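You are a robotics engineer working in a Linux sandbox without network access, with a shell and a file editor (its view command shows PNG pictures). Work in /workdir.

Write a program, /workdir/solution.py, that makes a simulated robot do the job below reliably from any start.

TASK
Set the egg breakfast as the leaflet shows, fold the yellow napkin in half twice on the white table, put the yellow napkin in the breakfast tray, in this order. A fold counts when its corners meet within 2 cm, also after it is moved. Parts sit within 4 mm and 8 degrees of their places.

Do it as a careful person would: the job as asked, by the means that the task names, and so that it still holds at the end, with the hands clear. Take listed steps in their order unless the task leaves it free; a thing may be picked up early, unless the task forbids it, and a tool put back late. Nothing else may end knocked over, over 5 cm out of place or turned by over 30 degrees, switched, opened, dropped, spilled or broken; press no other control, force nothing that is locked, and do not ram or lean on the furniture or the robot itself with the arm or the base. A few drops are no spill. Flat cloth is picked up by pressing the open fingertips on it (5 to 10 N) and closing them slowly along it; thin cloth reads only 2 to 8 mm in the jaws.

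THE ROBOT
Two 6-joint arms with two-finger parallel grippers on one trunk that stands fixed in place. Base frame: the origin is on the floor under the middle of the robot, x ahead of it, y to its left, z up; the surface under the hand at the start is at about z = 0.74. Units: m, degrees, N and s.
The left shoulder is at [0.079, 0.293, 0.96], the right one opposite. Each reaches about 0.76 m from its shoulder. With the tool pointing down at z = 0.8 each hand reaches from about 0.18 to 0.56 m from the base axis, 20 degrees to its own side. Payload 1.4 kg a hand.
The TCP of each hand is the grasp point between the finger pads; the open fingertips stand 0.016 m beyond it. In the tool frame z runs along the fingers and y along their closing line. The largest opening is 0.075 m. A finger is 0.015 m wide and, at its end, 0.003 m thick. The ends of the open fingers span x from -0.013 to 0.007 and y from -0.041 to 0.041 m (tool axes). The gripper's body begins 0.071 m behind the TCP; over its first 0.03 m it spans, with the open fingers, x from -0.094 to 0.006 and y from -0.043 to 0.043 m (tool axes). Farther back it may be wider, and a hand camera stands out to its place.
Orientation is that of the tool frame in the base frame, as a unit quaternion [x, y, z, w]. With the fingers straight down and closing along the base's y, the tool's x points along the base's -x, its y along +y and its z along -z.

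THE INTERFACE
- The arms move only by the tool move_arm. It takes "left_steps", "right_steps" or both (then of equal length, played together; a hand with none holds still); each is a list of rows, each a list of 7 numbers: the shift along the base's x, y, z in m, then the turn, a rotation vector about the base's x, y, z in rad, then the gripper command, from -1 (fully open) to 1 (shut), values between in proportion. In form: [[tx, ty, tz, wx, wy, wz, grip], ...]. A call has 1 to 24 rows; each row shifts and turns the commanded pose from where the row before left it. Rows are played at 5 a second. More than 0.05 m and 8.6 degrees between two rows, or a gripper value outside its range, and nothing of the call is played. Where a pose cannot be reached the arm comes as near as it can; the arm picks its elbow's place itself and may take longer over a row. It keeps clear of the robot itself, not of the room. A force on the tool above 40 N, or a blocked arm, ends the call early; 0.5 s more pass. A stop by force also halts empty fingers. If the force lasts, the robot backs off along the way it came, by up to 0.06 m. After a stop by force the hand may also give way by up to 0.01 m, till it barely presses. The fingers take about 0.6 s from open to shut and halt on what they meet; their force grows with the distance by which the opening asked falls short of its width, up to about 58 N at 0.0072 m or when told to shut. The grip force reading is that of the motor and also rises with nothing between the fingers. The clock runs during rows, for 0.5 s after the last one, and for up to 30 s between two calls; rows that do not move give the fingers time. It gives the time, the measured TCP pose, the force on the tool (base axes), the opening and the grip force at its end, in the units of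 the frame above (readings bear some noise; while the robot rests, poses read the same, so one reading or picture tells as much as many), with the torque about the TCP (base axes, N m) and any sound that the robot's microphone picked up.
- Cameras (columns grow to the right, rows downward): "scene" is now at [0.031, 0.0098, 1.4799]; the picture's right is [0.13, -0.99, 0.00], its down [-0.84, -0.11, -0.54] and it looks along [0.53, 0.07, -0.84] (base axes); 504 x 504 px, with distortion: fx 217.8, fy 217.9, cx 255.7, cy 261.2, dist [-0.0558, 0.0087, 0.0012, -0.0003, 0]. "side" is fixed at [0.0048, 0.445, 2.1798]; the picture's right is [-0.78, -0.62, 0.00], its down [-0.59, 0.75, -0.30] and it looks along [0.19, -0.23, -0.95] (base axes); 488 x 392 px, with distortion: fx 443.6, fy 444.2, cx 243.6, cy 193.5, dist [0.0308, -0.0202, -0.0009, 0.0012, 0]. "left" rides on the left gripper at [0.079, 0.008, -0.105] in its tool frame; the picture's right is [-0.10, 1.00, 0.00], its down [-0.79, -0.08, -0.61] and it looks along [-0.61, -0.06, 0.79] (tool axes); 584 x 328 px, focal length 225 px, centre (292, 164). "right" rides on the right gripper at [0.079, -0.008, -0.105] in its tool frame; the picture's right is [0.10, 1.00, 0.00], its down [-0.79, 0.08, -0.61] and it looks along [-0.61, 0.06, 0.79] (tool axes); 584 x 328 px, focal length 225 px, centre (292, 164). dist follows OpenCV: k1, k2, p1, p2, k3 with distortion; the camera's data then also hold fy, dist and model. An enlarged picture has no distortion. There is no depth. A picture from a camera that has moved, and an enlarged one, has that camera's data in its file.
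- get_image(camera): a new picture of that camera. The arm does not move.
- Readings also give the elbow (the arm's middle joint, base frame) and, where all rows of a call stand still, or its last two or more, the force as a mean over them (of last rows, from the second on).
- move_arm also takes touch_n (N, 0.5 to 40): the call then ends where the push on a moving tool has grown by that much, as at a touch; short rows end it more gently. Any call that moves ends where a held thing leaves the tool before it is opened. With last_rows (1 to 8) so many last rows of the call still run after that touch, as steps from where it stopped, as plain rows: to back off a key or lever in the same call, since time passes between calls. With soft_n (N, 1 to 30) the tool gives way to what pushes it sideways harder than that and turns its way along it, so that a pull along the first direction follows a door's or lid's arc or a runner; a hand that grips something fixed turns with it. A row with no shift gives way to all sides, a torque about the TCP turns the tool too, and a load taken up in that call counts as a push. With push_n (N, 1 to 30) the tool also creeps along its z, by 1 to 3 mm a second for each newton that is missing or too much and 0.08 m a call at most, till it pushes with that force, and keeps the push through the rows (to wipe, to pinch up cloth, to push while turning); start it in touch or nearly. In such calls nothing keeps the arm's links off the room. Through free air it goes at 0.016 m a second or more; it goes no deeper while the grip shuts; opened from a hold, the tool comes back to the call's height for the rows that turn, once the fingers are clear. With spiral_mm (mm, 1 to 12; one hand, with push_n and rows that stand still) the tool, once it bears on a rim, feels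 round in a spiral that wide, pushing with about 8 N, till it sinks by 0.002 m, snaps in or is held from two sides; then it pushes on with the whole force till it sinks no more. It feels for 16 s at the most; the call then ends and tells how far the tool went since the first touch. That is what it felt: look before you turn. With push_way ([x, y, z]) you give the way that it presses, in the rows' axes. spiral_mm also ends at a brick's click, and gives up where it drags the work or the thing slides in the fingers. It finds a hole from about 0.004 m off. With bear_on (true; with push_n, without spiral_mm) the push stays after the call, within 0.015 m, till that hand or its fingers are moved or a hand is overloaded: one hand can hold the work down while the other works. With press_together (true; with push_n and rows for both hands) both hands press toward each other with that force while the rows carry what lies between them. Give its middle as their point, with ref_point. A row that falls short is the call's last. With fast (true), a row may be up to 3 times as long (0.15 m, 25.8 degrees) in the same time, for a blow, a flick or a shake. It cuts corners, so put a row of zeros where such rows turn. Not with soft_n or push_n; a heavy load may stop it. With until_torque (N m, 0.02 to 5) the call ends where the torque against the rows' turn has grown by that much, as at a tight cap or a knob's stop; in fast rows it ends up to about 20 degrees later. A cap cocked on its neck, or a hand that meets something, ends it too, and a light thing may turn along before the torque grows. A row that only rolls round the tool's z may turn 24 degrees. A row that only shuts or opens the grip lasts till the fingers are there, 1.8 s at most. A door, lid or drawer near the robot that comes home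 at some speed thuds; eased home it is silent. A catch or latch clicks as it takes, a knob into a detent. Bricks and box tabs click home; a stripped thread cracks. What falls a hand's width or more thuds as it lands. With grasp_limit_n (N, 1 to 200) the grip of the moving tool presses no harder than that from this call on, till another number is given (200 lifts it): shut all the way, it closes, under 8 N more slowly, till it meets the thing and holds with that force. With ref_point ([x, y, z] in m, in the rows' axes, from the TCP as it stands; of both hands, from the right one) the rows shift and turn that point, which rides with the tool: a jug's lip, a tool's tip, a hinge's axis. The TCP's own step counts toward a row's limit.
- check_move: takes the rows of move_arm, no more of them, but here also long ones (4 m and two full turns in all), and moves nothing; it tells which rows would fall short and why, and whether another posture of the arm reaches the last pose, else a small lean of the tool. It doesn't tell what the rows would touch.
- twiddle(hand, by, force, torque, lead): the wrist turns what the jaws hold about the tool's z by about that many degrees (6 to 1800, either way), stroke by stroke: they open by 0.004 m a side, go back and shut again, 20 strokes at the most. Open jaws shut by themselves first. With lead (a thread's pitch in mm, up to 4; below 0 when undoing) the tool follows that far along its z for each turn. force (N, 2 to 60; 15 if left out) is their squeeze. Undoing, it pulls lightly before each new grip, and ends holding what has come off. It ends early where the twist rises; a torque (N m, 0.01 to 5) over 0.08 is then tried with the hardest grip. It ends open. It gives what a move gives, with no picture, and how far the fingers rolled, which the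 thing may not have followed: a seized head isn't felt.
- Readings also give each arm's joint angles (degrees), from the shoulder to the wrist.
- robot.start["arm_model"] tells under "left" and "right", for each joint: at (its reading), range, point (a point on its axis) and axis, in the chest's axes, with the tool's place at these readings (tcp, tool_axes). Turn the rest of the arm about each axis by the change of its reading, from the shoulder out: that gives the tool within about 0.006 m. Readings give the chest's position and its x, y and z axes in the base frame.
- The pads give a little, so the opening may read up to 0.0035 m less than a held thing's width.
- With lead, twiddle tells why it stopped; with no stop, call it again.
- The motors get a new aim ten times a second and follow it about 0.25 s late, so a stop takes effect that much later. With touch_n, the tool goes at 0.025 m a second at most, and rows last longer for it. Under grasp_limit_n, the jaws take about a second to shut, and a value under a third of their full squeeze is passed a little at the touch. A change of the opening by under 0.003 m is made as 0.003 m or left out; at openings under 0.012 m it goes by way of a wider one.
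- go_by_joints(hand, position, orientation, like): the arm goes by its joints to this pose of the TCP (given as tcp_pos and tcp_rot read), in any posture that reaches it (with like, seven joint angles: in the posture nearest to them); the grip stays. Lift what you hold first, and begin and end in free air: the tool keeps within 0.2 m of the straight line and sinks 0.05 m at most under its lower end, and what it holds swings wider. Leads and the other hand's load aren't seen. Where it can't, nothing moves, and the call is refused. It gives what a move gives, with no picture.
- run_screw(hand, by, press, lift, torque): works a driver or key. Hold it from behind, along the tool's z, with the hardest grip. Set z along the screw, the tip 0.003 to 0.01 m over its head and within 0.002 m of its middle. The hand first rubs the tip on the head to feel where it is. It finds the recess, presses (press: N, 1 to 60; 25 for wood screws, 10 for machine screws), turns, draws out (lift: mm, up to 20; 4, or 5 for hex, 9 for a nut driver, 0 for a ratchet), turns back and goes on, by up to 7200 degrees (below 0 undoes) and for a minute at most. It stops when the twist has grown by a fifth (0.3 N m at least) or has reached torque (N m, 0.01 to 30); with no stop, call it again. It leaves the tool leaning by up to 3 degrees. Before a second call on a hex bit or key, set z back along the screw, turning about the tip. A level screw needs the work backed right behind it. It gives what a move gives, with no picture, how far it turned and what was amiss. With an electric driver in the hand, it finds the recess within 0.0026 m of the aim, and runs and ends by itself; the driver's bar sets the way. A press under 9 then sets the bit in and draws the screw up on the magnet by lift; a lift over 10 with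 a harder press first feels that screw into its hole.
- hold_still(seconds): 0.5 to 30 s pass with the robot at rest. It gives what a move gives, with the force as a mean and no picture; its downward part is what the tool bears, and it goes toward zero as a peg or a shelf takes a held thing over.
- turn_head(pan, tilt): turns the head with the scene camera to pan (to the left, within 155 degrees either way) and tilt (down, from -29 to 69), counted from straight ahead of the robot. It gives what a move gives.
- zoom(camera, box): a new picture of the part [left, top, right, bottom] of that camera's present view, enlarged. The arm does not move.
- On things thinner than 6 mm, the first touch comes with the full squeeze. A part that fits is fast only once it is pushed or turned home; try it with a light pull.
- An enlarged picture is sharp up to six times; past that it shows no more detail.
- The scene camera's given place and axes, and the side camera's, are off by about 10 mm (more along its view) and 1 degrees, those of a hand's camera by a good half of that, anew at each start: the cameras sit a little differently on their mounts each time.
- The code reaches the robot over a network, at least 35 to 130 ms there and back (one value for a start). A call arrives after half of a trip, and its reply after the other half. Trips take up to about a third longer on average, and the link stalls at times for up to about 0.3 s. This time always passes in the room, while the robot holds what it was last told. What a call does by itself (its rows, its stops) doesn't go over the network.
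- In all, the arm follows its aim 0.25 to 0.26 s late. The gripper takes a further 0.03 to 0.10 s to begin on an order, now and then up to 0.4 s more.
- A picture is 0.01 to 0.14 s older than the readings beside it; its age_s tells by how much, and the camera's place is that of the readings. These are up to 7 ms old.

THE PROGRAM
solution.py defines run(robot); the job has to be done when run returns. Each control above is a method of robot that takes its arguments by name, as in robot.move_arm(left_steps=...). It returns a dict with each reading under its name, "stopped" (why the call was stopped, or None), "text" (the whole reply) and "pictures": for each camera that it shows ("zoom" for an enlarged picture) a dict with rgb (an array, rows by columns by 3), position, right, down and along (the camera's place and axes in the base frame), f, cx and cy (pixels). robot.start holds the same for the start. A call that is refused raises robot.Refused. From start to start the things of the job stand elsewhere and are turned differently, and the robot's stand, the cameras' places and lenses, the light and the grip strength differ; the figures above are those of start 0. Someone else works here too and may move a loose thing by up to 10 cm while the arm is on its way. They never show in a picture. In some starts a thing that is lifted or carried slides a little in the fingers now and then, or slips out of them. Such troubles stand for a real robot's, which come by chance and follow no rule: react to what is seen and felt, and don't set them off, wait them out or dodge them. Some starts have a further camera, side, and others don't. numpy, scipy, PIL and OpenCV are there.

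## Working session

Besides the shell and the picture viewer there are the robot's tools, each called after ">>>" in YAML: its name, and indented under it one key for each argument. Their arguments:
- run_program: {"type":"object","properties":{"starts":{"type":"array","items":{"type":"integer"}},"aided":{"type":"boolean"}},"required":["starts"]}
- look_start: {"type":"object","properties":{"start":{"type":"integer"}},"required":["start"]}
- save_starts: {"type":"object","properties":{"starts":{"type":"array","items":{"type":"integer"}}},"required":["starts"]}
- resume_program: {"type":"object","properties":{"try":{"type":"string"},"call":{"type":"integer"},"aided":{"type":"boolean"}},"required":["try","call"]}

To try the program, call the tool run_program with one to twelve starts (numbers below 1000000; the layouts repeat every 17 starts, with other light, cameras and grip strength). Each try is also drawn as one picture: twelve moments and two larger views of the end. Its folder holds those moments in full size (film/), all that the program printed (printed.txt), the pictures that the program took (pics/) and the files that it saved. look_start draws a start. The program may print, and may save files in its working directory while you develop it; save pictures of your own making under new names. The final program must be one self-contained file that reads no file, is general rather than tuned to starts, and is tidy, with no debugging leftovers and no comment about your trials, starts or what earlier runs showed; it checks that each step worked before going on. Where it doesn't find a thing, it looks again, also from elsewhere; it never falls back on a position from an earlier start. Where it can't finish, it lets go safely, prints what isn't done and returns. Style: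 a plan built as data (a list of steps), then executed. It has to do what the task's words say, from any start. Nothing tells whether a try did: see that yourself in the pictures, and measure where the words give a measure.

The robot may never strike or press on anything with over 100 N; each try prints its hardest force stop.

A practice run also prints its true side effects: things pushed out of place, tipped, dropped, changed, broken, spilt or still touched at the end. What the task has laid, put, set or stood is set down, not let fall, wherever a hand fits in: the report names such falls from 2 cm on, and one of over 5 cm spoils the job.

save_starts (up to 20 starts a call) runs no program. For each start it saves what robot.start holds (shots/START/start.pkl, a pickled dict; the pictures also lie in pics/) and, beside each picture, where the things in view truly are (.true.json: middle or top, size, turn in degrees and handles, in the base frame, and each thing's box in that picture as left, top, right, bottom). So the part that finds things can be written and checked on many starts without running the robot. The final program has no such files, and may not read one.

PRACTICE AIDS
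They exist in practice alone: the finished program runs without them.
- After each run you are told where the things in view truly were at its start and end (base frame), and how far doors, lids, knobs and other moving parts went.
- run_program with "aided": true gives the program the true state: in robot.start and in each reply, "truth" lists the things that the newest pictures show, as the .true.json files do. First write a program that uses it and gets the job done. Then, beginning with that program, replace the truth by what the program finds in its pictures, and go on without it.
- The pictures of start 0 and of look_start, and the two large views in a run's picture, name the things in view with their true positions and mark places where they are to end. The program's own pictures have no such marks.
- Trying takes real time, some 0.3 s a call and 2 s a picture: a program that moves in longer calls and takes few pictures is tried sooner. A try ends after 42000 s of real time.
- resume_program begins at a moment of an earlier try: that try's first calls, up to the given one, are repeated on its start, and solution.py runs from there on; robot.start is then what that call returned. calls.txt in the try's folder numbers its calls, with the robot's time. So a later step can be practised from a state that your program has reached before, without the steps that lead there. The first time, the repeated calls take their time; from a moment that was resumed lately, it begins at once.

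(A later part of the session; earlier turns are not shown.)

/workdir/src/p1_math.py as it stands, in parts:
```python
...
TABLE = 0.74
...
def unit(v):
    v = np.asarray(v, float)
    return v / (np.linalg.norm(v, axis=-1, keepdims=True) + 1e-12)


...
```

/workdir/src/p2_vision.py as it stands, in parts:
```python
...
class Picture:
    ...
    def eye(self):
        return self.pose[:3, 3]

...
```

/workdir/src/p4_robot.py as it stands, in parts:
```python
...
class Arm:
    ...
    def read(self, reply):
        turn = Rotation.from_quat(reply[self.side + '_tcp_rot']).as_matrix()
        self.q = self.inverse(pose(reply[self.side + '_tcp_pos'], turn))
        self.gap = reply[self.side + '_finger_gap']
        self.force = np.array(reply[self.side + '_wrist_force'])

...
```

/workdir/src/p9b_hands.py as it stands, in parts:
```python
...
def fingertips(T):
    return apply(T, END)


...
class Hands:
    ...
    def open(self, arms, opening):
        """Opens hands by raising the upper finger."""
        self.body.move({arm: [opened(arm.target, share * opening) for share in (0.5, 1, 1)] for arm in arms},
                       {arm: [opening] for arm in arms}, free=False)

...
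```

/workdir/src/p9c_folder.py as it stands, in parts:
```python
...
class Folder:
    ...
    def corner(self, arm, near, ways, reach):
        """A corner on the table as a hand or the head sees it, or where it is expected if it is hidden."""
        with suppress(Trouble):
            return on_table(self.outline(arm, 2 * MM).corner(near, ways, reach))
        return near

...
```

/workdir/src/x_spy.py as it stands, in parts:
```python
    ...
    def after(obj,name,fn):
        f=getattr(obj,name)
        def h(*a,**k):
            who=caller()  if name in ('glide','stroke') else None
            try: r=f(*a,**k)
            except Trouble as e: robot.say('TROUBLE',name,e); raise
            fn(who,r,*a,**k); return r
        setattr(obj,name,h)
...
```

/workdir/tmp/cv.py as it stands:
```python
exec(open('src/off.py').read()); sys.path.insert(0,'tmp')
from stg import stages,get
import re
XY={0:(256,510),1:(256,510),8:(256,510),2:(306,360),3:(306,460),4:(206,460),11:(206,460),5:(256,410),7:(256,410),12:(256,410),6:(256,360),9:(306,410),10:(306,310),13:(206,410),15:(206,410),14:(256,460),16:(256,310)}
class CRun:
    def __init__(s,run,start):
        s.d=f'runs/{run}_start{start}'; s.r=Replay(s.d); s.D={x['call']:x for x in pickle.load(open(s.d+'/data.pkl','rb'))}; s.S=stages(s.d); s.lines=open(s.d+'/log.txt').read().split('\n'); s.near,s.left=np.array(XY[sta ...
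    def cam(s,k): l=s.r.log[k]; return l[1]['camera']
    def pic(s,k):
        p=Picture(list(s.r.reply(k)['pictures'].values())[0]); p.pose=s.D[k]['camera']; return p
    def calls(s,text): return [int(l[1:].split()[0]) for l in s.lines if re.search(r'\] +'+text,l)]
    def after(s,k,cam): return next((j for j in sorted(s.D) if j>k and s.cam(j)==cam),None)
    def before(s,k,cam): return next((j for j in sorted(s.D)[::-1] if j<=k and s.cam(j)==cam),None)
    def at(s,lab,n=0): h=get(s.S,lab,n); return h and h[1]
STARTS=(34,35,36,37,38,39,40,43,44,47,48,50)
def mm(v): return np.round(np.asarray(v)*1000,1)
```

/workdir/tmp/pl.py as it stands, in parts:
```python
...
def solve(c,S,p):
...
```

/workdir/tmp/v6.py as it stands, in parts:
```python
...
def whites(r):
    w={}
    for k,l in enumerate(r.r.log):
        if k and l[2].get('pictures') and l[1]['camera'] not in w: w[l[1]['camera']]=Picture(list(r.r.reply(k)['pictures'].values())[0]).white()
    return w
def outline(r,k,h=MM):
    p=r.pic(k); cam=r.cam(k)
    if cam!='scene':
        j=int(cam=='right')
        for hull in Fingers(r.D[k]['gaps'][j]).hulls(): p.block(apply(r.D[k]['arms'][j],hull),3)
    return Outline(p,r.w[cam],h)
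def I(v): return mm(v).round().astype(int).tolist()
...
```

View /workdir/tmp/m.png

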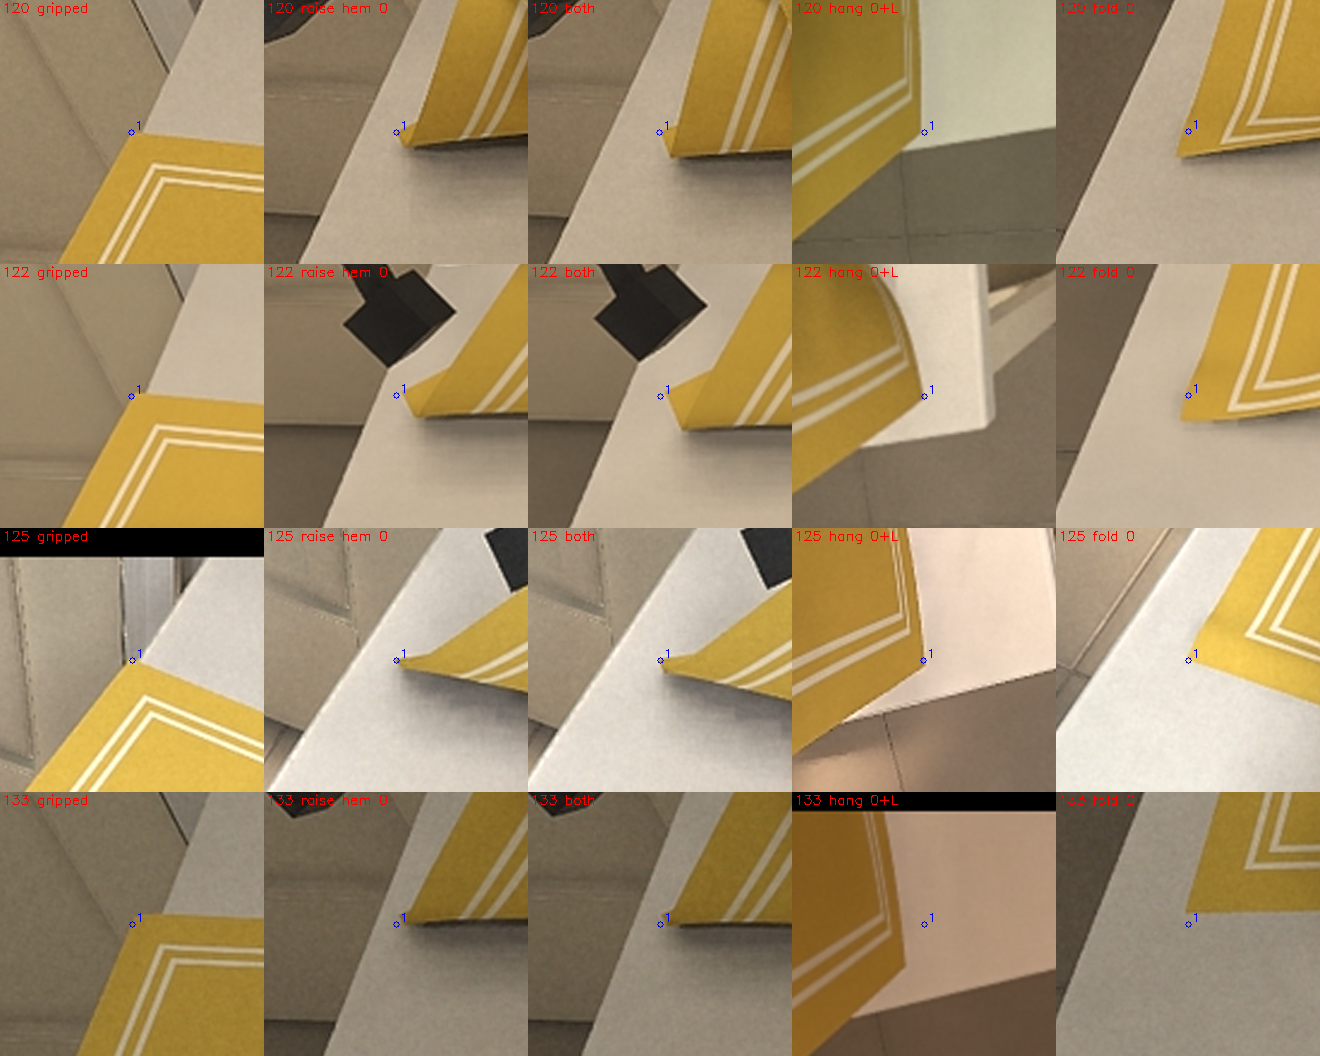

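```bash
cd /workdir && cat src/e20.py | cut -c1-260; grep -n "def raise_sail\|def sail\|def straddle\|def side_grip" -A9 src/x_*.py | cut -c1-240 | head -50
```

```text
@recorded
def run(robot):
    n=[1,3,4,5,6,9,10,13,14,16,0,2,7,8,11,12,15].index(layout(robot))
    off=np.array([(.17,.13,.25),(.15,.11,.27)][n%2]); s0,pitch=.042,36; tension=.002; apex=[.172,.182][n//3%2]; flip=145; apex2=[.175,.188][n//2%2]; hp=[45,60,30][n//2%3]; t1=[.7,1.,1.3][n%3]; t2=[1.,1.3,.7][n//4%3]; mid=[.055,.067][n%2]; patting=n%4==0
    robot.say('variant',off,'apex',apex,apex2,'tight',t1,t2,'mid',mid,'hp',hp,patting); c=prepare(robot); leaflet(c); L,R=c.body.arms; fake=[corners(robot)]; now=lambda:fake[0] if FAKE else corners(robot); T1=2*MM
    robot.data=[]; look=c.belief.look
    def keep(*k):
        p=look(*k)
        if p: robot.data.append(dict(call=len(robot.log)-1,camera=p.pose,arms=[a.pose for a in (L,R)],gaps=[a.gap for a in (L,R)],K=corners(robot),x=c.belief.x.copy()))
        return p
    c.belief.look=keep
    def moved(p,q): fake[0]=moved_by(fake[0],p,q) if norm(fake[0][0]-fake[0][2])>.4 else fake[0]+q-p
    c.moved=moved
    def axes(K): return unit(flatv(K[2]-K[3]+K[1]-K[0])),unit(flatv(K[1]-K[2]+K[0]-K[3]))
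    c.park(L); c.shots('start'); K=now(); width,length=norm(K[2]-K[3]),norm(K[1]-K[2]); e,f=axes(K); xs=.345 if c.left<.38 else .325
    gap=(np.abs(apply(inv(c.belief.tray),K[0]+np.linspace(0,1,30)[:,None]*(K[3]-K[0]))[:,:2])-TRAY.HALF).max(1).min()
    if gap<3*MM:
        free_napkin(c,K,.018-gap); c.belief.put_tray(true_pose(robot.truth['breakfast tray'][0]),1*MM,.3*DEG); K=now(); e,f=axes(K)
    def spot(): K=now(); e,f=axes(K); return K[2]+.06*f-.052*e
    p=spot(); N=moved_by(K,p,p+(c.left+.031-K[2,1])*Y)
    if N[2,0]<xs-.006 or N[3,0]<.31 or abs(heading(axes(N)[1])+3*DEG)>7*DEG:
        Q=np.c_[K[[2,3,0,1],:2],np.full(4,TABLE)]; spots=[Q[0]-s*e+t*f for s in np.arange(.035,width-.03,.025) for t in np.arange(.035,length-.03,.025)]
        J,path,w,b=plan2(c,Q,np.array([max(xs,min(K[2,0],.36)),c.left-.012,TABLE]),wrap(4*DEG-heading(f)),spots); robot.say('plan',f'J{J:.1f} turn {w/DEG:.0f} bulge {b}',mm(path[0]-Q[0]),mm(path[-1]-path[0]))
        haul3(c,L,path,T1); fake[0]=apply(pose(path[-1],rot(w*Z))@pose(-path[0]),K); c.shots('brought'); K=now()
    for attempt in range(2):
        present(c,L,spot,lambda:now()[2],T1,.030,.021,gain=1.12); K=now()
        if attempt==0:
            T=solve(c,R,flatv(K[3])+[.035,.04,TABLE+T1],flat(40,pitch+10,0),(10,10,8),also=[lambda T:(shifted(T,.05*Z),4*MM)])
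            c.travel({R:shifted(T,.05*Z)},{R:0.}); low=shifted(T,.028*Z); c.body.move({R:R.line(low,.07)},rest=1); c.body.settle({R:low},1.5*MM,2); touch(c,R,T,Z,TABLE+T1,3.5); lift_off(c,R,T[:3,:3],.07); K=now()
        if side_grip2(c,L,K[2,0]+.021,True): break
        back_out(c,L,[.03*Y+.01*Z,.04*Y+.07*Z])
    else: return
    K=now(); G=apply(L.pose,END); e,f=axes(K); d=norm(K[2]-G); D=unit(flatv(K[2]-G))*d; L.inset,L.tail=D@e,-D@f; robot.say('L holds',mm(K[2]-G))
    goal=np.r_[K[3,:2],TABLE]+unit(off)*(width-L.inset)
    glide(c,[{L:(G+[s,s,h]*(goal-G),flat(-48,27+28*h))} for s,h in ((.06,.25),(.4,.7),(1,1))],.09,'sail',rest=2); c.shots('sail')
    way=heading(off)/DEG+3
    for s in (s0,s0+.018):
        K3=now()[3]; rise=unit(off); P=K3+np.array([.010,.036,.038])*(K3[2]<TABLE+.012)*.045/.055+rise*(s-.045*(K3[2]<TABLE+.012))
        if straddle(c,R,P,way,pitch,.022): break
        back_out(c,R,[-.05*R.target[:3,2]],.07)
    else: return
    K3=now()[3]; D=(K3-apply(R.pose,END))@R.pose[:3,:3]; robot.say('R holds (tool)',mm(D)); c.shots('both'); R.tail=.02; R.inset=np.sqrt(max(norm(D)**2-.02**2,.02**2)) if not FAKE else s
    nu=np.arcsin(unit(apply(L.target,END)-apply(R.target,END))@R.target[:3,2])/DEG+4
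    O=np.array([.365,c.left-.2]); hfold5(c,now,O,width,length,tension,apex,4 if c.left>.44 else 0,nu,t1); c.shots('FOLD 1')
    fake[0]=np.r_[O,TABLE]+np.array([[0,-.175,0],[0,.175,0],[0,.175,0],[0,-.175,0]]); K=now()
    if max(norm(K[1]-K[2]),norm(K[0]-K[3]))>.06: c.park(L); c.shots('end'); return
    def strip(): K=now(); e=unit(flatv(K[1]+K[2]-K[0]-K[3])); return K,e,np.cross(e,Z)
    def spot(): K,e,f=strip(); return K[[1,2]].mean(0)+.07*f-.05*e
    def point(): K,e,f=strip(); A=K[[1,2]].mean(0); return A+mid*f+.6*abs((K[1]-K[2])@e)/2*e
    for attempt in range(2):
        present(c,L,spot,point,2*T1,.029,0); K=now()
        if side_grip2(c,L,point()[0],False): break
        back_out(c,L,[.03*Y+.01*Z,.04*Y+.07*Z])
    else: return
    K,e,f=strip(); fold_over3(c,L,now,flip,apex2,K,apply(L.pose,END),t2); c.shots('gone'); fake[0]=K[[0,0,0,0]]; K=now(); S=K.mean(0); d=unit(e+f)
    if max(norm(k-S) for k in K)>.05: c.park(L); c.shots('end'); return
    if patting: pat(c,L,S,-d,4*T1)
    c.park(L); c.shots('FOLD 2'); K=now(); S=flatv(K.mean(0))+TABLE*Z; size=.17
    P=S+.07*f+.1*e; w=wrap(-65*DEG-heading(d)); S2=P+rot(w*Z)@(S-P); by=np.array([np.clip(xs+.03-S2[0],-.04,.04),min(.1,c.left-.035-S2[1]),0]); robot.say('expect',mm(S2+by))
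    twirl(c,L,P,w,by,4*T1); fake[0]=apply(pose(P+by,rot(w*Z))@pose(-P),K); c.park(L); c.shots('turned'); d=rot(w*Z)@d
    if norm(flatv(now().mean(0)-S2-by))>.06: return
    def point(): K=now(); return K.mean(0)+.6*(K[:,1].max()-K[:,1].mean())*Y
    for attempt in range(2):
        present(c,L,lambda:now().mean(0)+.062*d,point,4*T1,.033,0,pitch=40); S=now().mean(0)
        if side_grip2(c,L,S[0]+.022*d[0]/-d[1],False): break
        back_out(c,L,[.03*Y+.01*Z,.04*Y+.07*Z])
    else: return
    carry3(c,L,d,norm(now().mean(0)-apply(L.pose,END)),size,hp,[0,.015][n%2])
src/x_f2.py:22:def side_grip2(c,a,x,first,h=-47):
src/x_f2.py-23-    body=c.body; wide=.07; K=grip_keys(c,a,x,h,wide); why=a.why; low=-24 if first else -40
src/x_f2.py-24-    body.move(along({a:[a.target,K(1,20),K(1,low),K(.4,low)]},.08),rest=1); body.settle({a:K(.4,low)},2*MM,1); eyes(c,[a],0)
src/x_f2.py-25-    if first: a.why=why; touch(c,a,K(0,low),Y,c.left,3); a.push=np.zeros(3)
src/x_f2.py-26-    for clear in (6,11):
src/x_f2.py-27-        U=against(K(0,low),wide,Y,c.left+clear*MM); up=shifted(U,(6-low)*MM*Z)
src/x_f2.py-28-        body.move({a:([U,U] if first or clear>6 else a.line(U,.05)+[U])+a.line(up,.05,start=U)},rest=1,free=False); err=a.pose[:3,3]-up[:3,3]
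src/x_f2.py-29-        if err[2]>-14*MM: break
src/x_f2.py-30-        body.robot.say('stuck',mm(err))
src/x_f2.py-31-    else: raise Trouble('stuck')
--
src/x_fold.py:53:def side_grip(c,a,x,h=-47):
src/x_fold.py-54-    body=c.body; wide=.06; tip=np.array([x,c.left+.009,TABLE+.006]); out=np.array([-.03,.05,0])
src/x_fold.py-55-    T=solve(c,a,tip,flat(h,27),(15,25,10),also=[lambda T,z=z:(jaw(shifted(T,z*Z+out),wide),wide) for z in (-.033,.03)]); why=a.why
src/x_fold.py-56-    K=lambda o,z:jaw(put(tip*[1,1,0]+o*out+(TABLE+z*MM)*Z,T[:3,:3],END),wide)
src/x_fold.py-57-    c.travel({a:K(1,35)},{a:wide}); body.move(along({a:[a.target,K(1,-24),K(.4,-24)]},.08),rest=1); body.settle({a:K(.4,-24)},2*MM,1); eyes(c,[a],0)
src/x_fold.py-58-    a.why=why; touch(c,a,K(0,-24),Y,c.left,3); a.push=np.zeros(3)
src/x_fold.py-59-    for clear in (5,10):
src/x_fold.py-60-        U=against(K(0,-24),wide,Y,c.left+clear*MM); up=shifted(U,.030*Z)
src/x_fold.py-61-        body.move({a:[U,U]+a.line(up,.05,start=U)},rest=1,free=False); err=a.pose[:3,3]-up[:3,3]
src/x_fold.py-62-        if err[2]>-5*MM: break
--
src/x_fold.py:76:def straddle(c,a,P,h,pitch,depth,wide=.07):
src/x_fold.py-77-    body=c.body; R=flat(h,pitch,0); axis=R[:,2]
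src/x_fold.py-78-    T=solve(c,a,P+depth*axis,R,(10,10,8),wide,also=[lambda T:(shifted(T,-.05*T[:3,2]),wide)]); why=a.why; S=shifted(T,-.05*T[:3,2])
src/x_fold.py-79-    if norm(a.target[:3,3]-S[:3,3])<.15: body.move({a:a.line(S,.09)},{a:[wide]},rest=1)
src/x_fold.py-80-    else: c.travel({a:S},{a:wide})
src/x_fold.py-81-    body.settle({a:S},1.5*MM,2); eyes(c,[a],0); c.shots('before straddle')
src/x_fold.py-82-    body.move({a:a.line(T,.05)},rest=1,free=False); eyes(c,[a],0); shut_on(c,a,T,1) if 0 else body.play({a:[a.aim]*6},{a:[.05,.03,.015,0,0,0]})
src/x_fold.py-83-    body.robot.say('straddled',why,st(a)); eyes(c,[a],0)
src/x_fold.py-84-    return .3*MM<a.gap<14*MM
src/x_fold.py-85-def laid_flat(a,K):
```

```bash
cd /workdir && python3 tmp/ov.py 028 60 2.2 6 "120,122,125:fold again 0,fold again 0+L,fold again 2,fold again 2+L,FOLD 2,twirl 0:0123" && echo ok; for s in 129 128 124 119 121 123 132 135; do grep -E "calib|edges|felt \[0. 1|!!|off|bring|free|stroke" runs/028_start$s/log.txt | sed -E 's/^\[([0-9]+) t=[0-9]+ r=[0-9]+\]/\1/' | cut -c1-130 | head -14; echo; done; sed -n '/def calibrate/,/^$/p' src/p7_cell.py
```

```text
ok
10 calib 3
18 calib 3
26 !! move_arm stopped in row 7 (left hand): the force on the tool passed its limit at 40 N (the readings are from after the stop)
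26 felt [0. 1. 0.] [ -0.2 -21.2   0.2]
27 edges 3 -14 
35 stroke [406, 231] [0, 46] did [0, 47] 

10 calib 3
18 calib 3
25 felt [0. 1. 0.] [ 0.1 -8.1 -0.2]
26 edges 2 -2 
35 stroke [421, 344] [0, 41] did [2, 40] 

10 calib 3
18 calib 3
24 felt [0. 1. 0.] [ 0.1 -4.7 -0.1]
25 edges 3 0 
34 stroke [483, 186] [72, 41] did [72, 40] 
35     bring 0 [[688, 59, 0], [687, 415, 0], [328, 403, 0], [328, 69, 0]]  L[556, 225, 56]g0.0
44 stroke [577, 253] [4, 0] did [7, 0] 
45     bring 1 [[694, 59, 0], [697, 416, 0], [337, 412, 0], [334, 67, 0]]  L[587, 255, 61]g0.0
55 stroke [402, 358] [0, 33] did [1, 34] 

11 calib 3
19 calib 3
36 stroke [441, 398] [0, 20] did [-2, 20] 
37     free 0 [[622, 130, 0], [617, 488, 0], [257, 482, 0], [262, 124, 0]]  L[436, 419, 52]g0.0 R[463, 92, 24]g6.8
50 felt [0. 1. 0.] [ 0.2 -6.4 -0.4]
51 edges -3 -3 
58 stroke [506, 315] [72, 29] did [65, 25] 
59     bring 0 [[675, 148, 0], [687, 505, 0], [327, 515, 0], [316, 160, 0]]  L[568, 338, 53]g0.0
67 stroke [566, 261] [23, 7] did [19, 7] 
68     bring 1 [[701, 163, 0], [688, 521, 0], [329, 507, 0], [341, 150, 0]]  L[583, 269, 55]g0.0
77 stroke [396, 451] [0, 39] did [-1, 38] 
88 stroke [393, 481] [0, 7] did [-1, 6] 
99 stroke [390, 476] [0, 12] did [0, 9] 

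10 calib 3
18 calib 3
37 stroke [516, 234] [0, 43] did [-1, 46] 
38     free 0 [[693, -11, 0], [694, 348, 0], [334, 349, 0], [333, -10, 0]]  L[514, 284, 58]g0.0 R[503, -49, 24]g6.6
50 felt [0. 1. 0.] [ 0.  -8.1 -0.2]
51 edges 4 -3 
60 stroke [556, 176] [11, 7] did [9, 7] 
61     bring 0 [[700, -6, 0], [700, 353, 0], [340, 349, 0], [340, -2, 0]]  L[561, 181, 52]g0.0
70 stroke [406, 292] [0, 45] did [-2, 45] 

10 calib 3
18 calib 3
36 stroke [411, 366] [0, 17] did [1, 18] 
37     free 0 [[609, 113, 0], [569, 470, 0], [212, 430, 0], [251, 73, 0]]  L[414, 385, 56]g0.0 R[391, 49, 27]g6.8
49 felt [0. 1. 0.] [ 0.1 -4.9 -0.2]
50 edges 6 -2 
59 stroke [477, 288] [103, 6] did [101, 7] 
60     bring 0 [[686, 117, 0], [676, 473, 0], [317, 446, 0], [340, 93, 0]]  L[578, 296, 54]g0.0
69 stroke [385, 394] [0, 48] did [-1, 50] 
80 stroke [380, 430] [0, 11] did [0, 11] 
91 stroke [505, 187] [22, -18] did [16, -16] 
92     bring 1 [[670, 139, 0], [681, 495, -6], [322, 494, -7], [321, 137, 0]]  L[517, 174, 56]g0.0
101 stroke [385, 433] [0, 9] did [-1, 8] 

11 calib 3
19 calib 3
25 felt [0. 1. 0.] [ 0.  -3.4 -0.1]
26 edges 4 1 
33 stroke [487, 212] [92, 42] did [90, 41] 
34     bring 0 [[651, 45, 0], [710, 399, 0], [353, 448, -6], [304, 98, 0]]  L[577, 254, 55]g0.0
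47 stroke [508, 158] [52, -12] did [48, -13] 
48     bring 1 [[647, 47, 0], [714, 398, 0], [356, 411, 0], [366, 53, 0]]  L[555, 147, 54]g0.0
56 stroke [422, 360] [0, 34] did [0, 34] 
66 stroke [418, 384] [0, 6] did [1, 4] 

10 calib 3
18 calib 3
26 felt [0. 1. 0.] [-0.  -5.1  0. ]
27 edges 3 -2 
35 stroke [507, 67] [62, 26] did [62, 23] 
36     bring 0 [[708, -47, 0], [701, 312, 0], [341, 301, 0], [349, -52, 0]]  L[571, 90, 55]g0.0
46 stroke [406, 247] [0, 44] did [0, 42] 

    def calibrate(self, arm, views):
        body, belief, good = self.body, self.belief, 0
        for view in views:
            T = self.tray_view(arm, *view)
            if T is None:
                continue
            self.travel({arm: T})
            picture = belief.look(arm)
            self.whites.setdefault(arm.side, picture.white())
            belief.see_fingers(arm, picture)
            fit = belief.see_tray(arm, [picture], 40 * MM if good == 0 else 15 * MM)
            good += fit is not None
        return good
```

View /workdir/tmp/m.png

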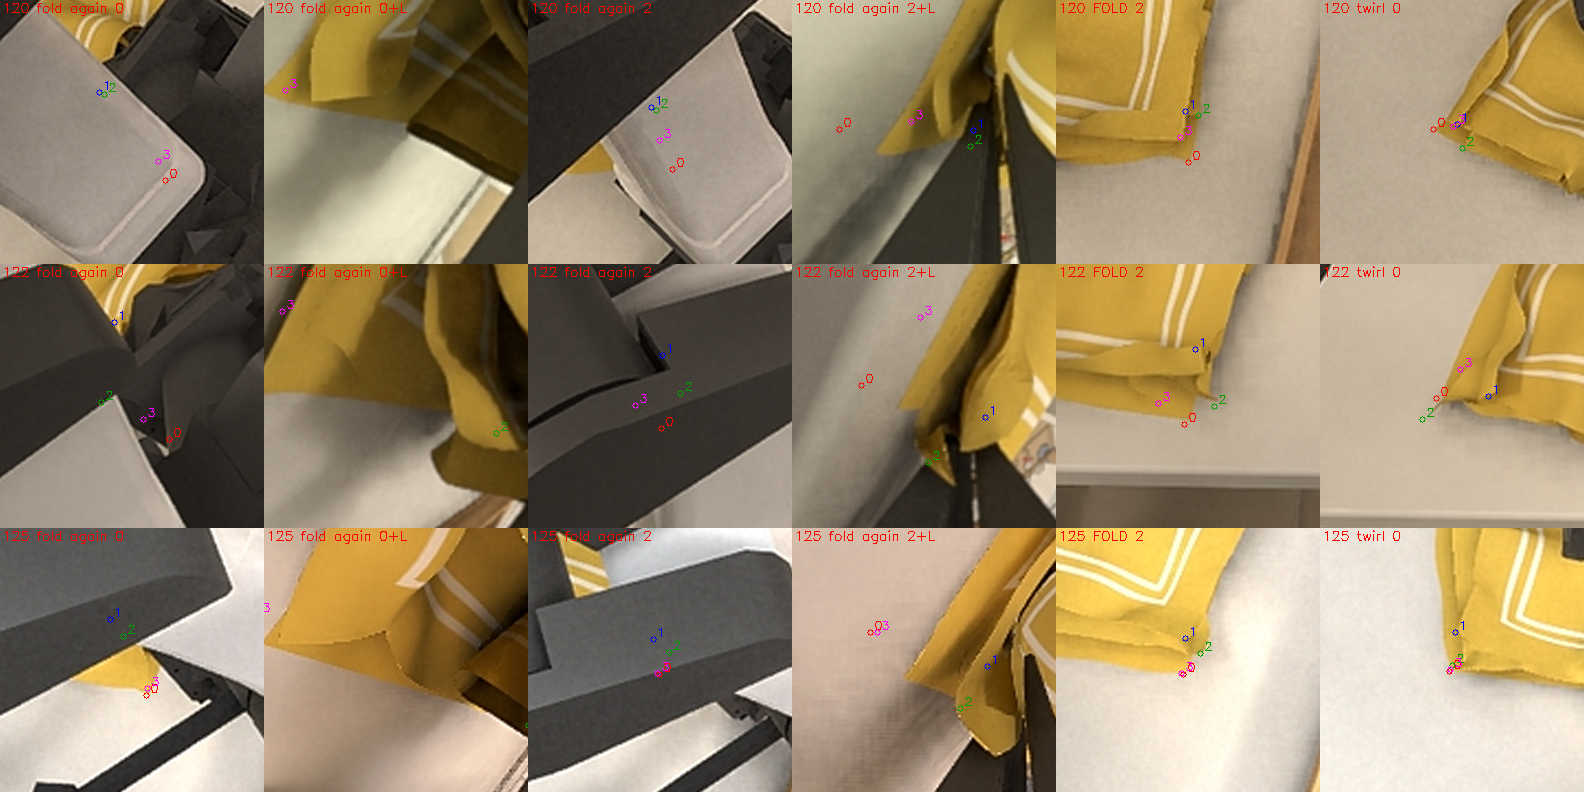

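```bash
cd /workdir && cat src/p5_belief.py | head -75; sed -n '/^class Arm/,/^class Body/p' src/p4_robot.py | head -150
```

```text
# ---------------------------------------------------------------- calibration

class Belief:
    """A Kalman filter over the tray's pose and the errors of the cameras' mounts and of the arms."""
    SCENE, TRAY = slice(0, 6), slice(6, 9)
    JOINTS, MOUNT = {'left': slice(9, 24), 'right': slice(30, 45)}, {'left': slice(24, 30), 'right': slice(45, 51)}

    def __init__(self, body):
        self.body = body
        joints, sag = np.radians([0.6, 0.5, 0.6, 2.5, 1.6, 3]), np.radians([0.3, 0.3, 0.3])
        base, mount = np.r_[[12 * MM] * 3, [0.4 * DEG] * 3], np.r_[4 * MM, 4 * MM, 8 * MM, [0.45 * DEG] * 3]
        scene = np.r_[7 * MM, 7 * MM, 15 * MM, [0.8 * DEG] * 3]
        self.P = np.diag(np.r_[scene, np.zeros(3), np.tile(np.r_[joints, sag, base, mount], 2)] ** 2)
        self.x = np.zeros(len(self.P))
        for arm in body.arms:
            self.x[self.JOINTS[arm.side]][6:9] = np.radians([0.35, 0, 0.45])
            middle = pose([0.4, 0.3 * arm.sign, 0.85], pointing(0))
            self.pin(arm, arm.inverse(middle), lambda T: T[:3, 3] - middle[:3, 3], 2.5 * MM)

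    def pin(self, arm, q, miss, noise):
        """Learns that miss, a function of the tool's true pose at the motor angles q, is about zero."""
        def value(x):
            return np.atleast_1d(miss(arm.true(q, x[self.JOINTS[arm.side]])))

        H = np.array([value(self.x + step) - value(self.x) for step in 1e-5 * np.eye(len(self.x))]).T / 1e-5
        self.update(H, H @ self.P @ H.T + noise ** 2 * np.eye(len(H)), -value(self.x), 0)

    def feel(self, arm, spot, normal, offset):
        """Learns that a spot of the tool rests on the plane with that normal and offset."""
        base = slice(self.JOINTS[arm.side].start + 9, self.JOINTS[arm.side].start + 12)
        self.P[base, base] += np.outer(normal, normal) * (4 * MM) ** 2
        self.pin(arm, arm.q, lambda T: apply(T, spot) @ normal - offset, 0.5 * MM)

    def update(self, H, before, change, after):
        """Takes in that the quantities H @ x, with a covariance `before`, have changed and now have another."""
        gain = self.P @ H.T @ np.linalg.inv(before)
        self.x += gain @ change
        self.P -= gain @ (before - after) @ gain.T
        for arm in self.body.arms:
            arm.errors = self.x[self.JOINTS[arm.side]].copy()

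    @property
    def tray(self):
        return self.tray_at(self.x)

    def tray_at(self, x):
        east, north, turn = x[self.TRAY]
        return pose([east, north, TABLE], rot(turn * Z))

    def put_tray(self, T, shift=8 * MM, turn=3 * DEG):
        """Forgets where the tray was, and takes T as the new guess."""
        self.x[self.TRAY] = T[0, 3], T[1, 3], heading(T[:, 0])
        self.P[self.TRAY], self.P[:, self.TRAY] = 0, 0
        self.P[self.TRAY, self.TRAY] = np.diag([shift, shift, turn]) ** 2

    def loosen_tray(self, by):
        """Allows for the tray having been nudged."""
        self.P[self.TRAY, self.TRAY] += np.diag([by, by, by / 0.2]) ** 2

    def mount(self, arm, x):
        return arm.mount @ nudge(x[self.MOUNT[arm.side]], np.zeros(3))

    def camera(self, arm, x):
        """The true pose of an arm's camera or, with no arm, of the scene camera."""
        if arm is None:
            return Picture.placed(self.body.lenses['scene']) @ nudge(x[self.SCENE], np.zeros(3))
        return arm.true(arm.q, x[self.JOINTS[arm.side]]) @ self.mount(arm, x)

    def look(self, arm=None, around=None):
        """A picture with its true pose: the whole view, or one enlarged to hold the points `around`."""
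        name = arm.side if arm else 'scene'
        lens, camera = self.body.lenses[name], self.camera(arm, self.x)
        picture = self.body.picture(name, None if around is None else frame(lens, apply(inv(camera), around)))
        picture.pose = camera
class Arm:
    """One arm's kinematics and readings, and the aim that its soft joints need to reach a pose."""
    UPPER, FORE, WRIST, HAND = 0.264, np.array([0.245, 0, 0.06]), 0.074, np.array([0.044, 0, 0.1664])
    FLANGE = np.array([[0, 0, 1.0], [0, 1, 0], [-1, 0, 0]])
    LOW, HIGH = np.radians([[-140, -85, 24, -86, -86, -115], [140, 114, 165, 86, 86, 115]])
    FRICTION = np.radians([0.3, 0.85, 0.6, 0.5, 0.35, 0.4])
    STIFFNESS = np.array([80, 80, 80, 10, 10, 10])
    SHELL = MM * np.array([[-44, 0, -125, 38], [86, -8, -114, 17], [60, -8, -110, 8], [35, -8, -105, 8]] +
                          [[x, y, -91, 20] for x in (-12, -44, -76) for y in (-36, 0, 36)])
    FINGER = MM * np.array([[5, 1.5, 14, 2], [-3, 1.5, 14, 2], [4, 3, 3, 3.5], [-12, 3, 4, 3.5], [2, 4, -10, 5],
                            [-12, 4, -10, 5], [-26, 4, -10, 5], [-1, 8, -26, 8], [-22, 8, -26, 8], [-42, 7, -27, 7],
                            [-5, 12, -48, 12], [-32, 12, -48, 12], [-62, 11, -49, 11], [-80, 11, -62, 11]])
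    BACKLASH = np.radians([0.18, 0, 0, 0.05, 0.07, 0.1])

    def __init__(self, side, start):
        self.side, self.sign = side, 1 if side == 'left' else -1
        self.base = np.array(start['chest position']) + [0.06, 0.3 * self.sign, 0]
        self.errors = np.zeros(15)
        self.read(start)
        self.aim, self.goal, self.way, self.opening = self.forward(self.q), self.q, np.zeros(6), OPEN
        self.load = None
        self.lag = np.c_[np.zeros(6), self.FRICTION]
        self.doubt = np.array([np.diag([f, f / 4]) ** 2 for f in self.FRICTION])
        self.mount = inv(self.aim) @ Picture.placed(start['pictures'][side])

    def read(self, reply):
        turn = Rotation.from_quat(reply[self.side + '_tcp_rot']).as_matrix()
        self.q = self.inverse(pose(reply[self.side + '_tcp_pos'], turn))
        self.gap = reply[self.side + '_finger_gap']
        self.force = np.array(reply[self.side + '_wrist_force'])

    def links(self, q):
        """The places of the elbow, of the wrist's two joints and of its motor, and the tool's pose."""
        plane = rot(q[0] * Z)
        elbow = self.base + plane @ (0.02 * X + self.UPPER * rot(q[1] * Y) @ Z)
        knuckle = elbow + plane @ rot((q[1] + q[2] - np.pi / 2) * Y) @ self.FORE
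        hand = plane @ rot((q[1] + q[2] + q[3] - np.pi / 2) * Y)
        wrist = knuckle + self.WRIST * hand[:, 0]
        R = hand @ rot(q[4] * Z) @ rot(q[5] * X) @ self.FLANGE
        return elbow, knuckle, wrist, wrist + 0.065 * hand[:, 2], pose(wrist + R @ self.HAND, R)

    def forward(self, q):
        return self.links(q)[-1]

    def spheres(self, T, opening):
        """Centres and radii of spheres that make up the arm with its tool at T, the fingers last."""
        elbow, knuckle, wrist, motor, _ = self.links(self.inverse(T))
        shares = np.linspace(0, 1, 7)[:, None]
        crook = elbow + 0.3 * rot(0.5 * unit(np.cross(knuckle - elbow, elbow - self.base))) @ (knuckle - elbow)
        links = np.vstack([self.base + shares * (elbow - self.base), crook + shares * (knuckle - crook), wrist, motor])
        radii = np.array([60, 45, 40, 40, 40, 48, 55, 52, 46, 40, 40, 40, 42, 44, 42, 44]) * MM
        hand = np.vstack([self.SHELL * [1, -self.sign, 1, 1]] +
                         [(self.FINGER + [0, opening / 2, 0, 0]) * [1, side, 1, 1] for side in (-1, 1)])
        return np.vstack([links, apply(T, hand[:, :3])]), np.r_[radii, hand[:, 3]]

    def guard(self, T):
        """How far the arm stays from the room that the robot keeps free round its deck, mast and shoulder."""
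        centres, radii = self.spheres(T, OPEN)
        radii[[13, 17]] += 10 * MM
        radii[-2 * len(self.FINGER):] += 12 * MM
        centres, radii = centres[9:], radii[9:]
        deck = outside(centres, [-1, -0.427, 0.788], [0.16, 0.427, 0.848])
        mast = np.hypot(centres[:, 0] + 0.038, centres[:, 1]) - 0.02
        shoulder = np.linalg.norm(np.maximum(centres - self.base, [-1, -1, 0]), axis=1) - 0.056
        return float((np.min([deck, mast, shoulder], axis=0) - radii).min())

    def inverse(self, T):
        """The joint angles for a pose; beyond the arm's reach the elbow is under its limit."""
        wrist = apply(T, -self.HAND) - self.base
        swing = heading(wrist)
        M = rot(-swing * Z) @ T[:3, :3] @ self.FLANGE.T
        pitch = np.arctan2(-M[2, 0], M[0, 0])
        out = np.hypot(wrist[0], wrist[1]) - 0.02 - self.WRIST * np.cos(pitch)
        up = wrist[2] + self.WRIST * np.sin(pitch)
        fore = norm(self.FORE)
        cosine = (out ** 2 + up ** 2 - self.UPPER ** 2 - fore ** 2) / (2 * self.UPPER * fore)
        bend = np.arccos(max(cosine, -1)) if cosine < 1 else -np.sqrt(2 * cosine - 2)
        shoulder = np.arctan2(out, up) - np.arctan2(fore * np.sin(bend), self.UPPER + fore * np.cos(bend))
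        elbow = bend + np.arctan2(self.FORE[2], self.FORE[0])
        return np.array([swing, shoulder, elbow, wrap(pitch + np.pi / 2 - shoulder - elbow),
                         np.arcsin(np.clip(M[1, 0], -1, 1)), np.arctan2(-M[1, 2], M[1, 1])])

    def slip(self, q, errors):
        """How far the links stand from the motors' angles: by a fixed offset and by their weight."""
        upper, fore, hand = np.sin(q[1]), np.sin(q[1] + q[2] - 0.24), np.sin(q[1] + q[2] + q[3])
        return errors[:6] + np.r_[0, errors[6:9] * [upper + 0.6 * fore, fore + 0.4 * hand, hand], 0, 0]

    def true(self, q, errors):
        """Where the tool truly is at these motor angles, given the errors of the joints and the base."""
        return nudge(errors[9:], self.base) @ self.forward(q + self.slip(q, errors) - self.way * self.BACKLASH)

    @property
    def pose(self):
        return self.true(self.q, self.errors)

    @property
    def target(self):
        """The true pose that the tool was last sent to."""
        return self.true(self.goal, self.errors)

    def joints(self, T):
        """The motor angles that bring the tool truly to a pose."""
        q = self.inverse(inv(nudge(self.errors[9:], self.base)) @ T)
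        return q - self.slip(q - self.errors[:6], self.errors) + self.way * self.BACKLASH

    def margin(self, T):
        """How far the joints stay from their limits at a pose; below zero it is out of reach."""
        q = self.joints(T)
        return float(np.minimum(q - self.LOW, self.HIGH - q).min())

    def slack(self, T):
        """How much farther out than a pose the arm could reach."""
        q = self.joints(T)
        fore, offset = norm(self.FORE), np.arctan2(self.FORE[2], self.FORE[0])
        most, now = (np.sqrt(self.UPPER ** 2 + fore ** 2 + 2 * self.UPPER * fore * np.cos(elbow - offset))
                     for elbow in (self.LOW[2], q[2]))
        return most - now

    def line(self, T, speed=0.12, start=None):
        """Poses, one for each row, that ease along the straight line to T."""
        start = self.target if start is None else start
        step = motion(T @ inv(start), start[:3, 3])
        return [blend(start, T, s) for s in eased(max(norm(step[:3]), 0.25 * norm(step[3:])), speed)]

    def sweep(self, T, speed=0.18, rise=0.0, start=None):
        """Poses that ease to T by an even turn of all joints, with the shoulder raised on the way."""
        start = self.target if start is None else start
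        a, b = self.inverse(start), self.inverse(T)
        length = max(norm(T[:3, 3] - start[:3, 3]), np.abs((b - a) * [0.45, 0.4, 0.35, 0.25, 0.25, 0.25]).max())
        return [self.forward(a + s * (b - a) - rise * (1 - (2 * s - 1) ** 4) * np.eye(6)[1])
                for s in eased(length + 0.6 * rise, speed)]

    def aim_at(self, T, push):
        """The pose to command: each joint is aimed past its goal by as much as it trails."""
        step = self.joints(T) - self.goal
        self.way = np.where(np.abs(step) > 0.04 * DEG, np.sign(step), self.way)
        self.goal = np.where(np.abs(step) > 0.04 * DEG, self.joints(T), self.goal)
        return self.forward(self.goal + self.lag[:, 0] + self.way * self.lag[:, 1] + self.give(self.goal, push))

    def give(self, q, push):
        """How far the joints give way when the fingertips exert a push."""
        if not push.any():
            return np.zeros(6)
        tips = np.array([apply(self.forward(q + step), TIP) for step in 1e-5 * np.eye(7, 6)])
        return (tips[:6] - tips[6]) / 1e-5 @ push / self.STIFFNESS

    def learn(self, before):
        """Updates the joints' lags after a free move from the angles `before`."""
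        trailing = self.inverse(self.aim) - self.q
        travel = norm(self.q - before)
```

```bash
cd /workdir && cat > tmp/v8.py <<'EOF'
import sys; sys.argv.append('x')
exec(open('tmp/v6.py').read())
def tri(rays):
    A=sum(np.eye(3)-np.outer(d,d) for e,d in rays); b=sum((np.eye(3)-np.outer(d,d))@e for e,d in rays); return np.linalg.solve(A,b)
for run,starts,labs in (('023',STARTS,('over','nearly','placed')),('028',(120,122,125),('fold again 0','fold again 1','fold again 2'))):
  for s in starts:
    r=CRun(run,s); r.w=whites(r); K=lambda k:r.D[k]['K']; out=[]; rays=[]
    for lab in labs:
        k=r.calls(lab+r' \[\[')[-1]; k=r.after(k,'left'); T=K(k); B=T[[0,3]][np.argmin(T[[0,3],:2].sum(1))]; p=r.pic(k)
        try:
            o=outline(r,k,B[2]-TABLE); c=o.corner(B,(-X,-Y),.035); rays.append((p.eye,unit(c-p.eye))); out+=[I((c-B)[:2])]
        except Trouble: out+=['X']
    tips=fingertips(r.D[k]['arms'][0])
    print(s,*out,'tri',I(tri(rays[:2])-B) if len(rays)>1 else '', 'tips z',I(tips[2]-TABLE),'held z',I(T[1:3,2]-TABLE),'eye',I(p.eye-B))
EOF
python3 tmp/v8.py
```

```text
34 [-7, 0] [-9, 1] [4, -9] tri [-9, 4, 2] tips z 18 held z [34, 11] eye [-71, -25, 46]
35 [-4, 1] [-4, 2] [3, 3] tri [-10, 5, 7] tips z 20 held z [12, 5] eye [-84, -15, 52]
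36 [-1, -7] [3, -7] [6, -8] tri [-7, -2, 11] tips z 23 held z [11, 1] eye [-67, -1, 44]
37 [-8, -2] [-9, -1] [-4, -1] tri [-3, 2, -8] tips z 22 held z [26, 10] eye [-73, -16, 39]
38 [2, -1] [8, 0] [3, 5] tri [-8, 1, 2] tips z 24 held z [18, 17] eye [-81, -19, 49]
39 [6, -12] [10, -13] [20, -2] tri [-7, -4, 17] tips z 22 held z [28, 17] eye [-65, -10, 34]
40 [-9, -5] [-2, -5] [1, 1] tri [-5, -4, 5] tips z 25 held z [16, 0] eye [-77, -13, 52]
43 [-7, -4] [-1, -3] [2, -3] tri [-7, -4, 4] tips z 22 held z [3, 4] eye [-68, 2, 45]
44 [3, -6] [9, -4] [14, -6] tri [-7, -3, 12] tips z 20 held z [40, 33] eye [-82, 2, 53]
47 [0, -9] [7, -8] [15, -9] tri [-8, -5, 11] tips z 20 held z [39, 2] eye [-76, 4, 47]
48 X [-22, -23] [-26, -21] tri [-16, -26, -8] tips z 14 held z [28, 6] eye [-84, 2, 43]
50 [6, -6] [14, -6] [10, -4] tri [-5, -2, 13] tips z 25 held z [10, 6] eye [-81, 3, 47]
120 [15, -2] [21, -2] X tri [2, 10, 8] tips z 19 held z [21, 23] eye [-103, 17, 37]
122 [9, -4] [15, -6] X tri [5, -2, 10] tips z 15 held z [22, 17] eye [-92, 23, 30]
125 [12, -6] [17, -3] X tri [-2, -1, 9] tips z 25 held z [22, 24] eye [-101, 2, 40]
```

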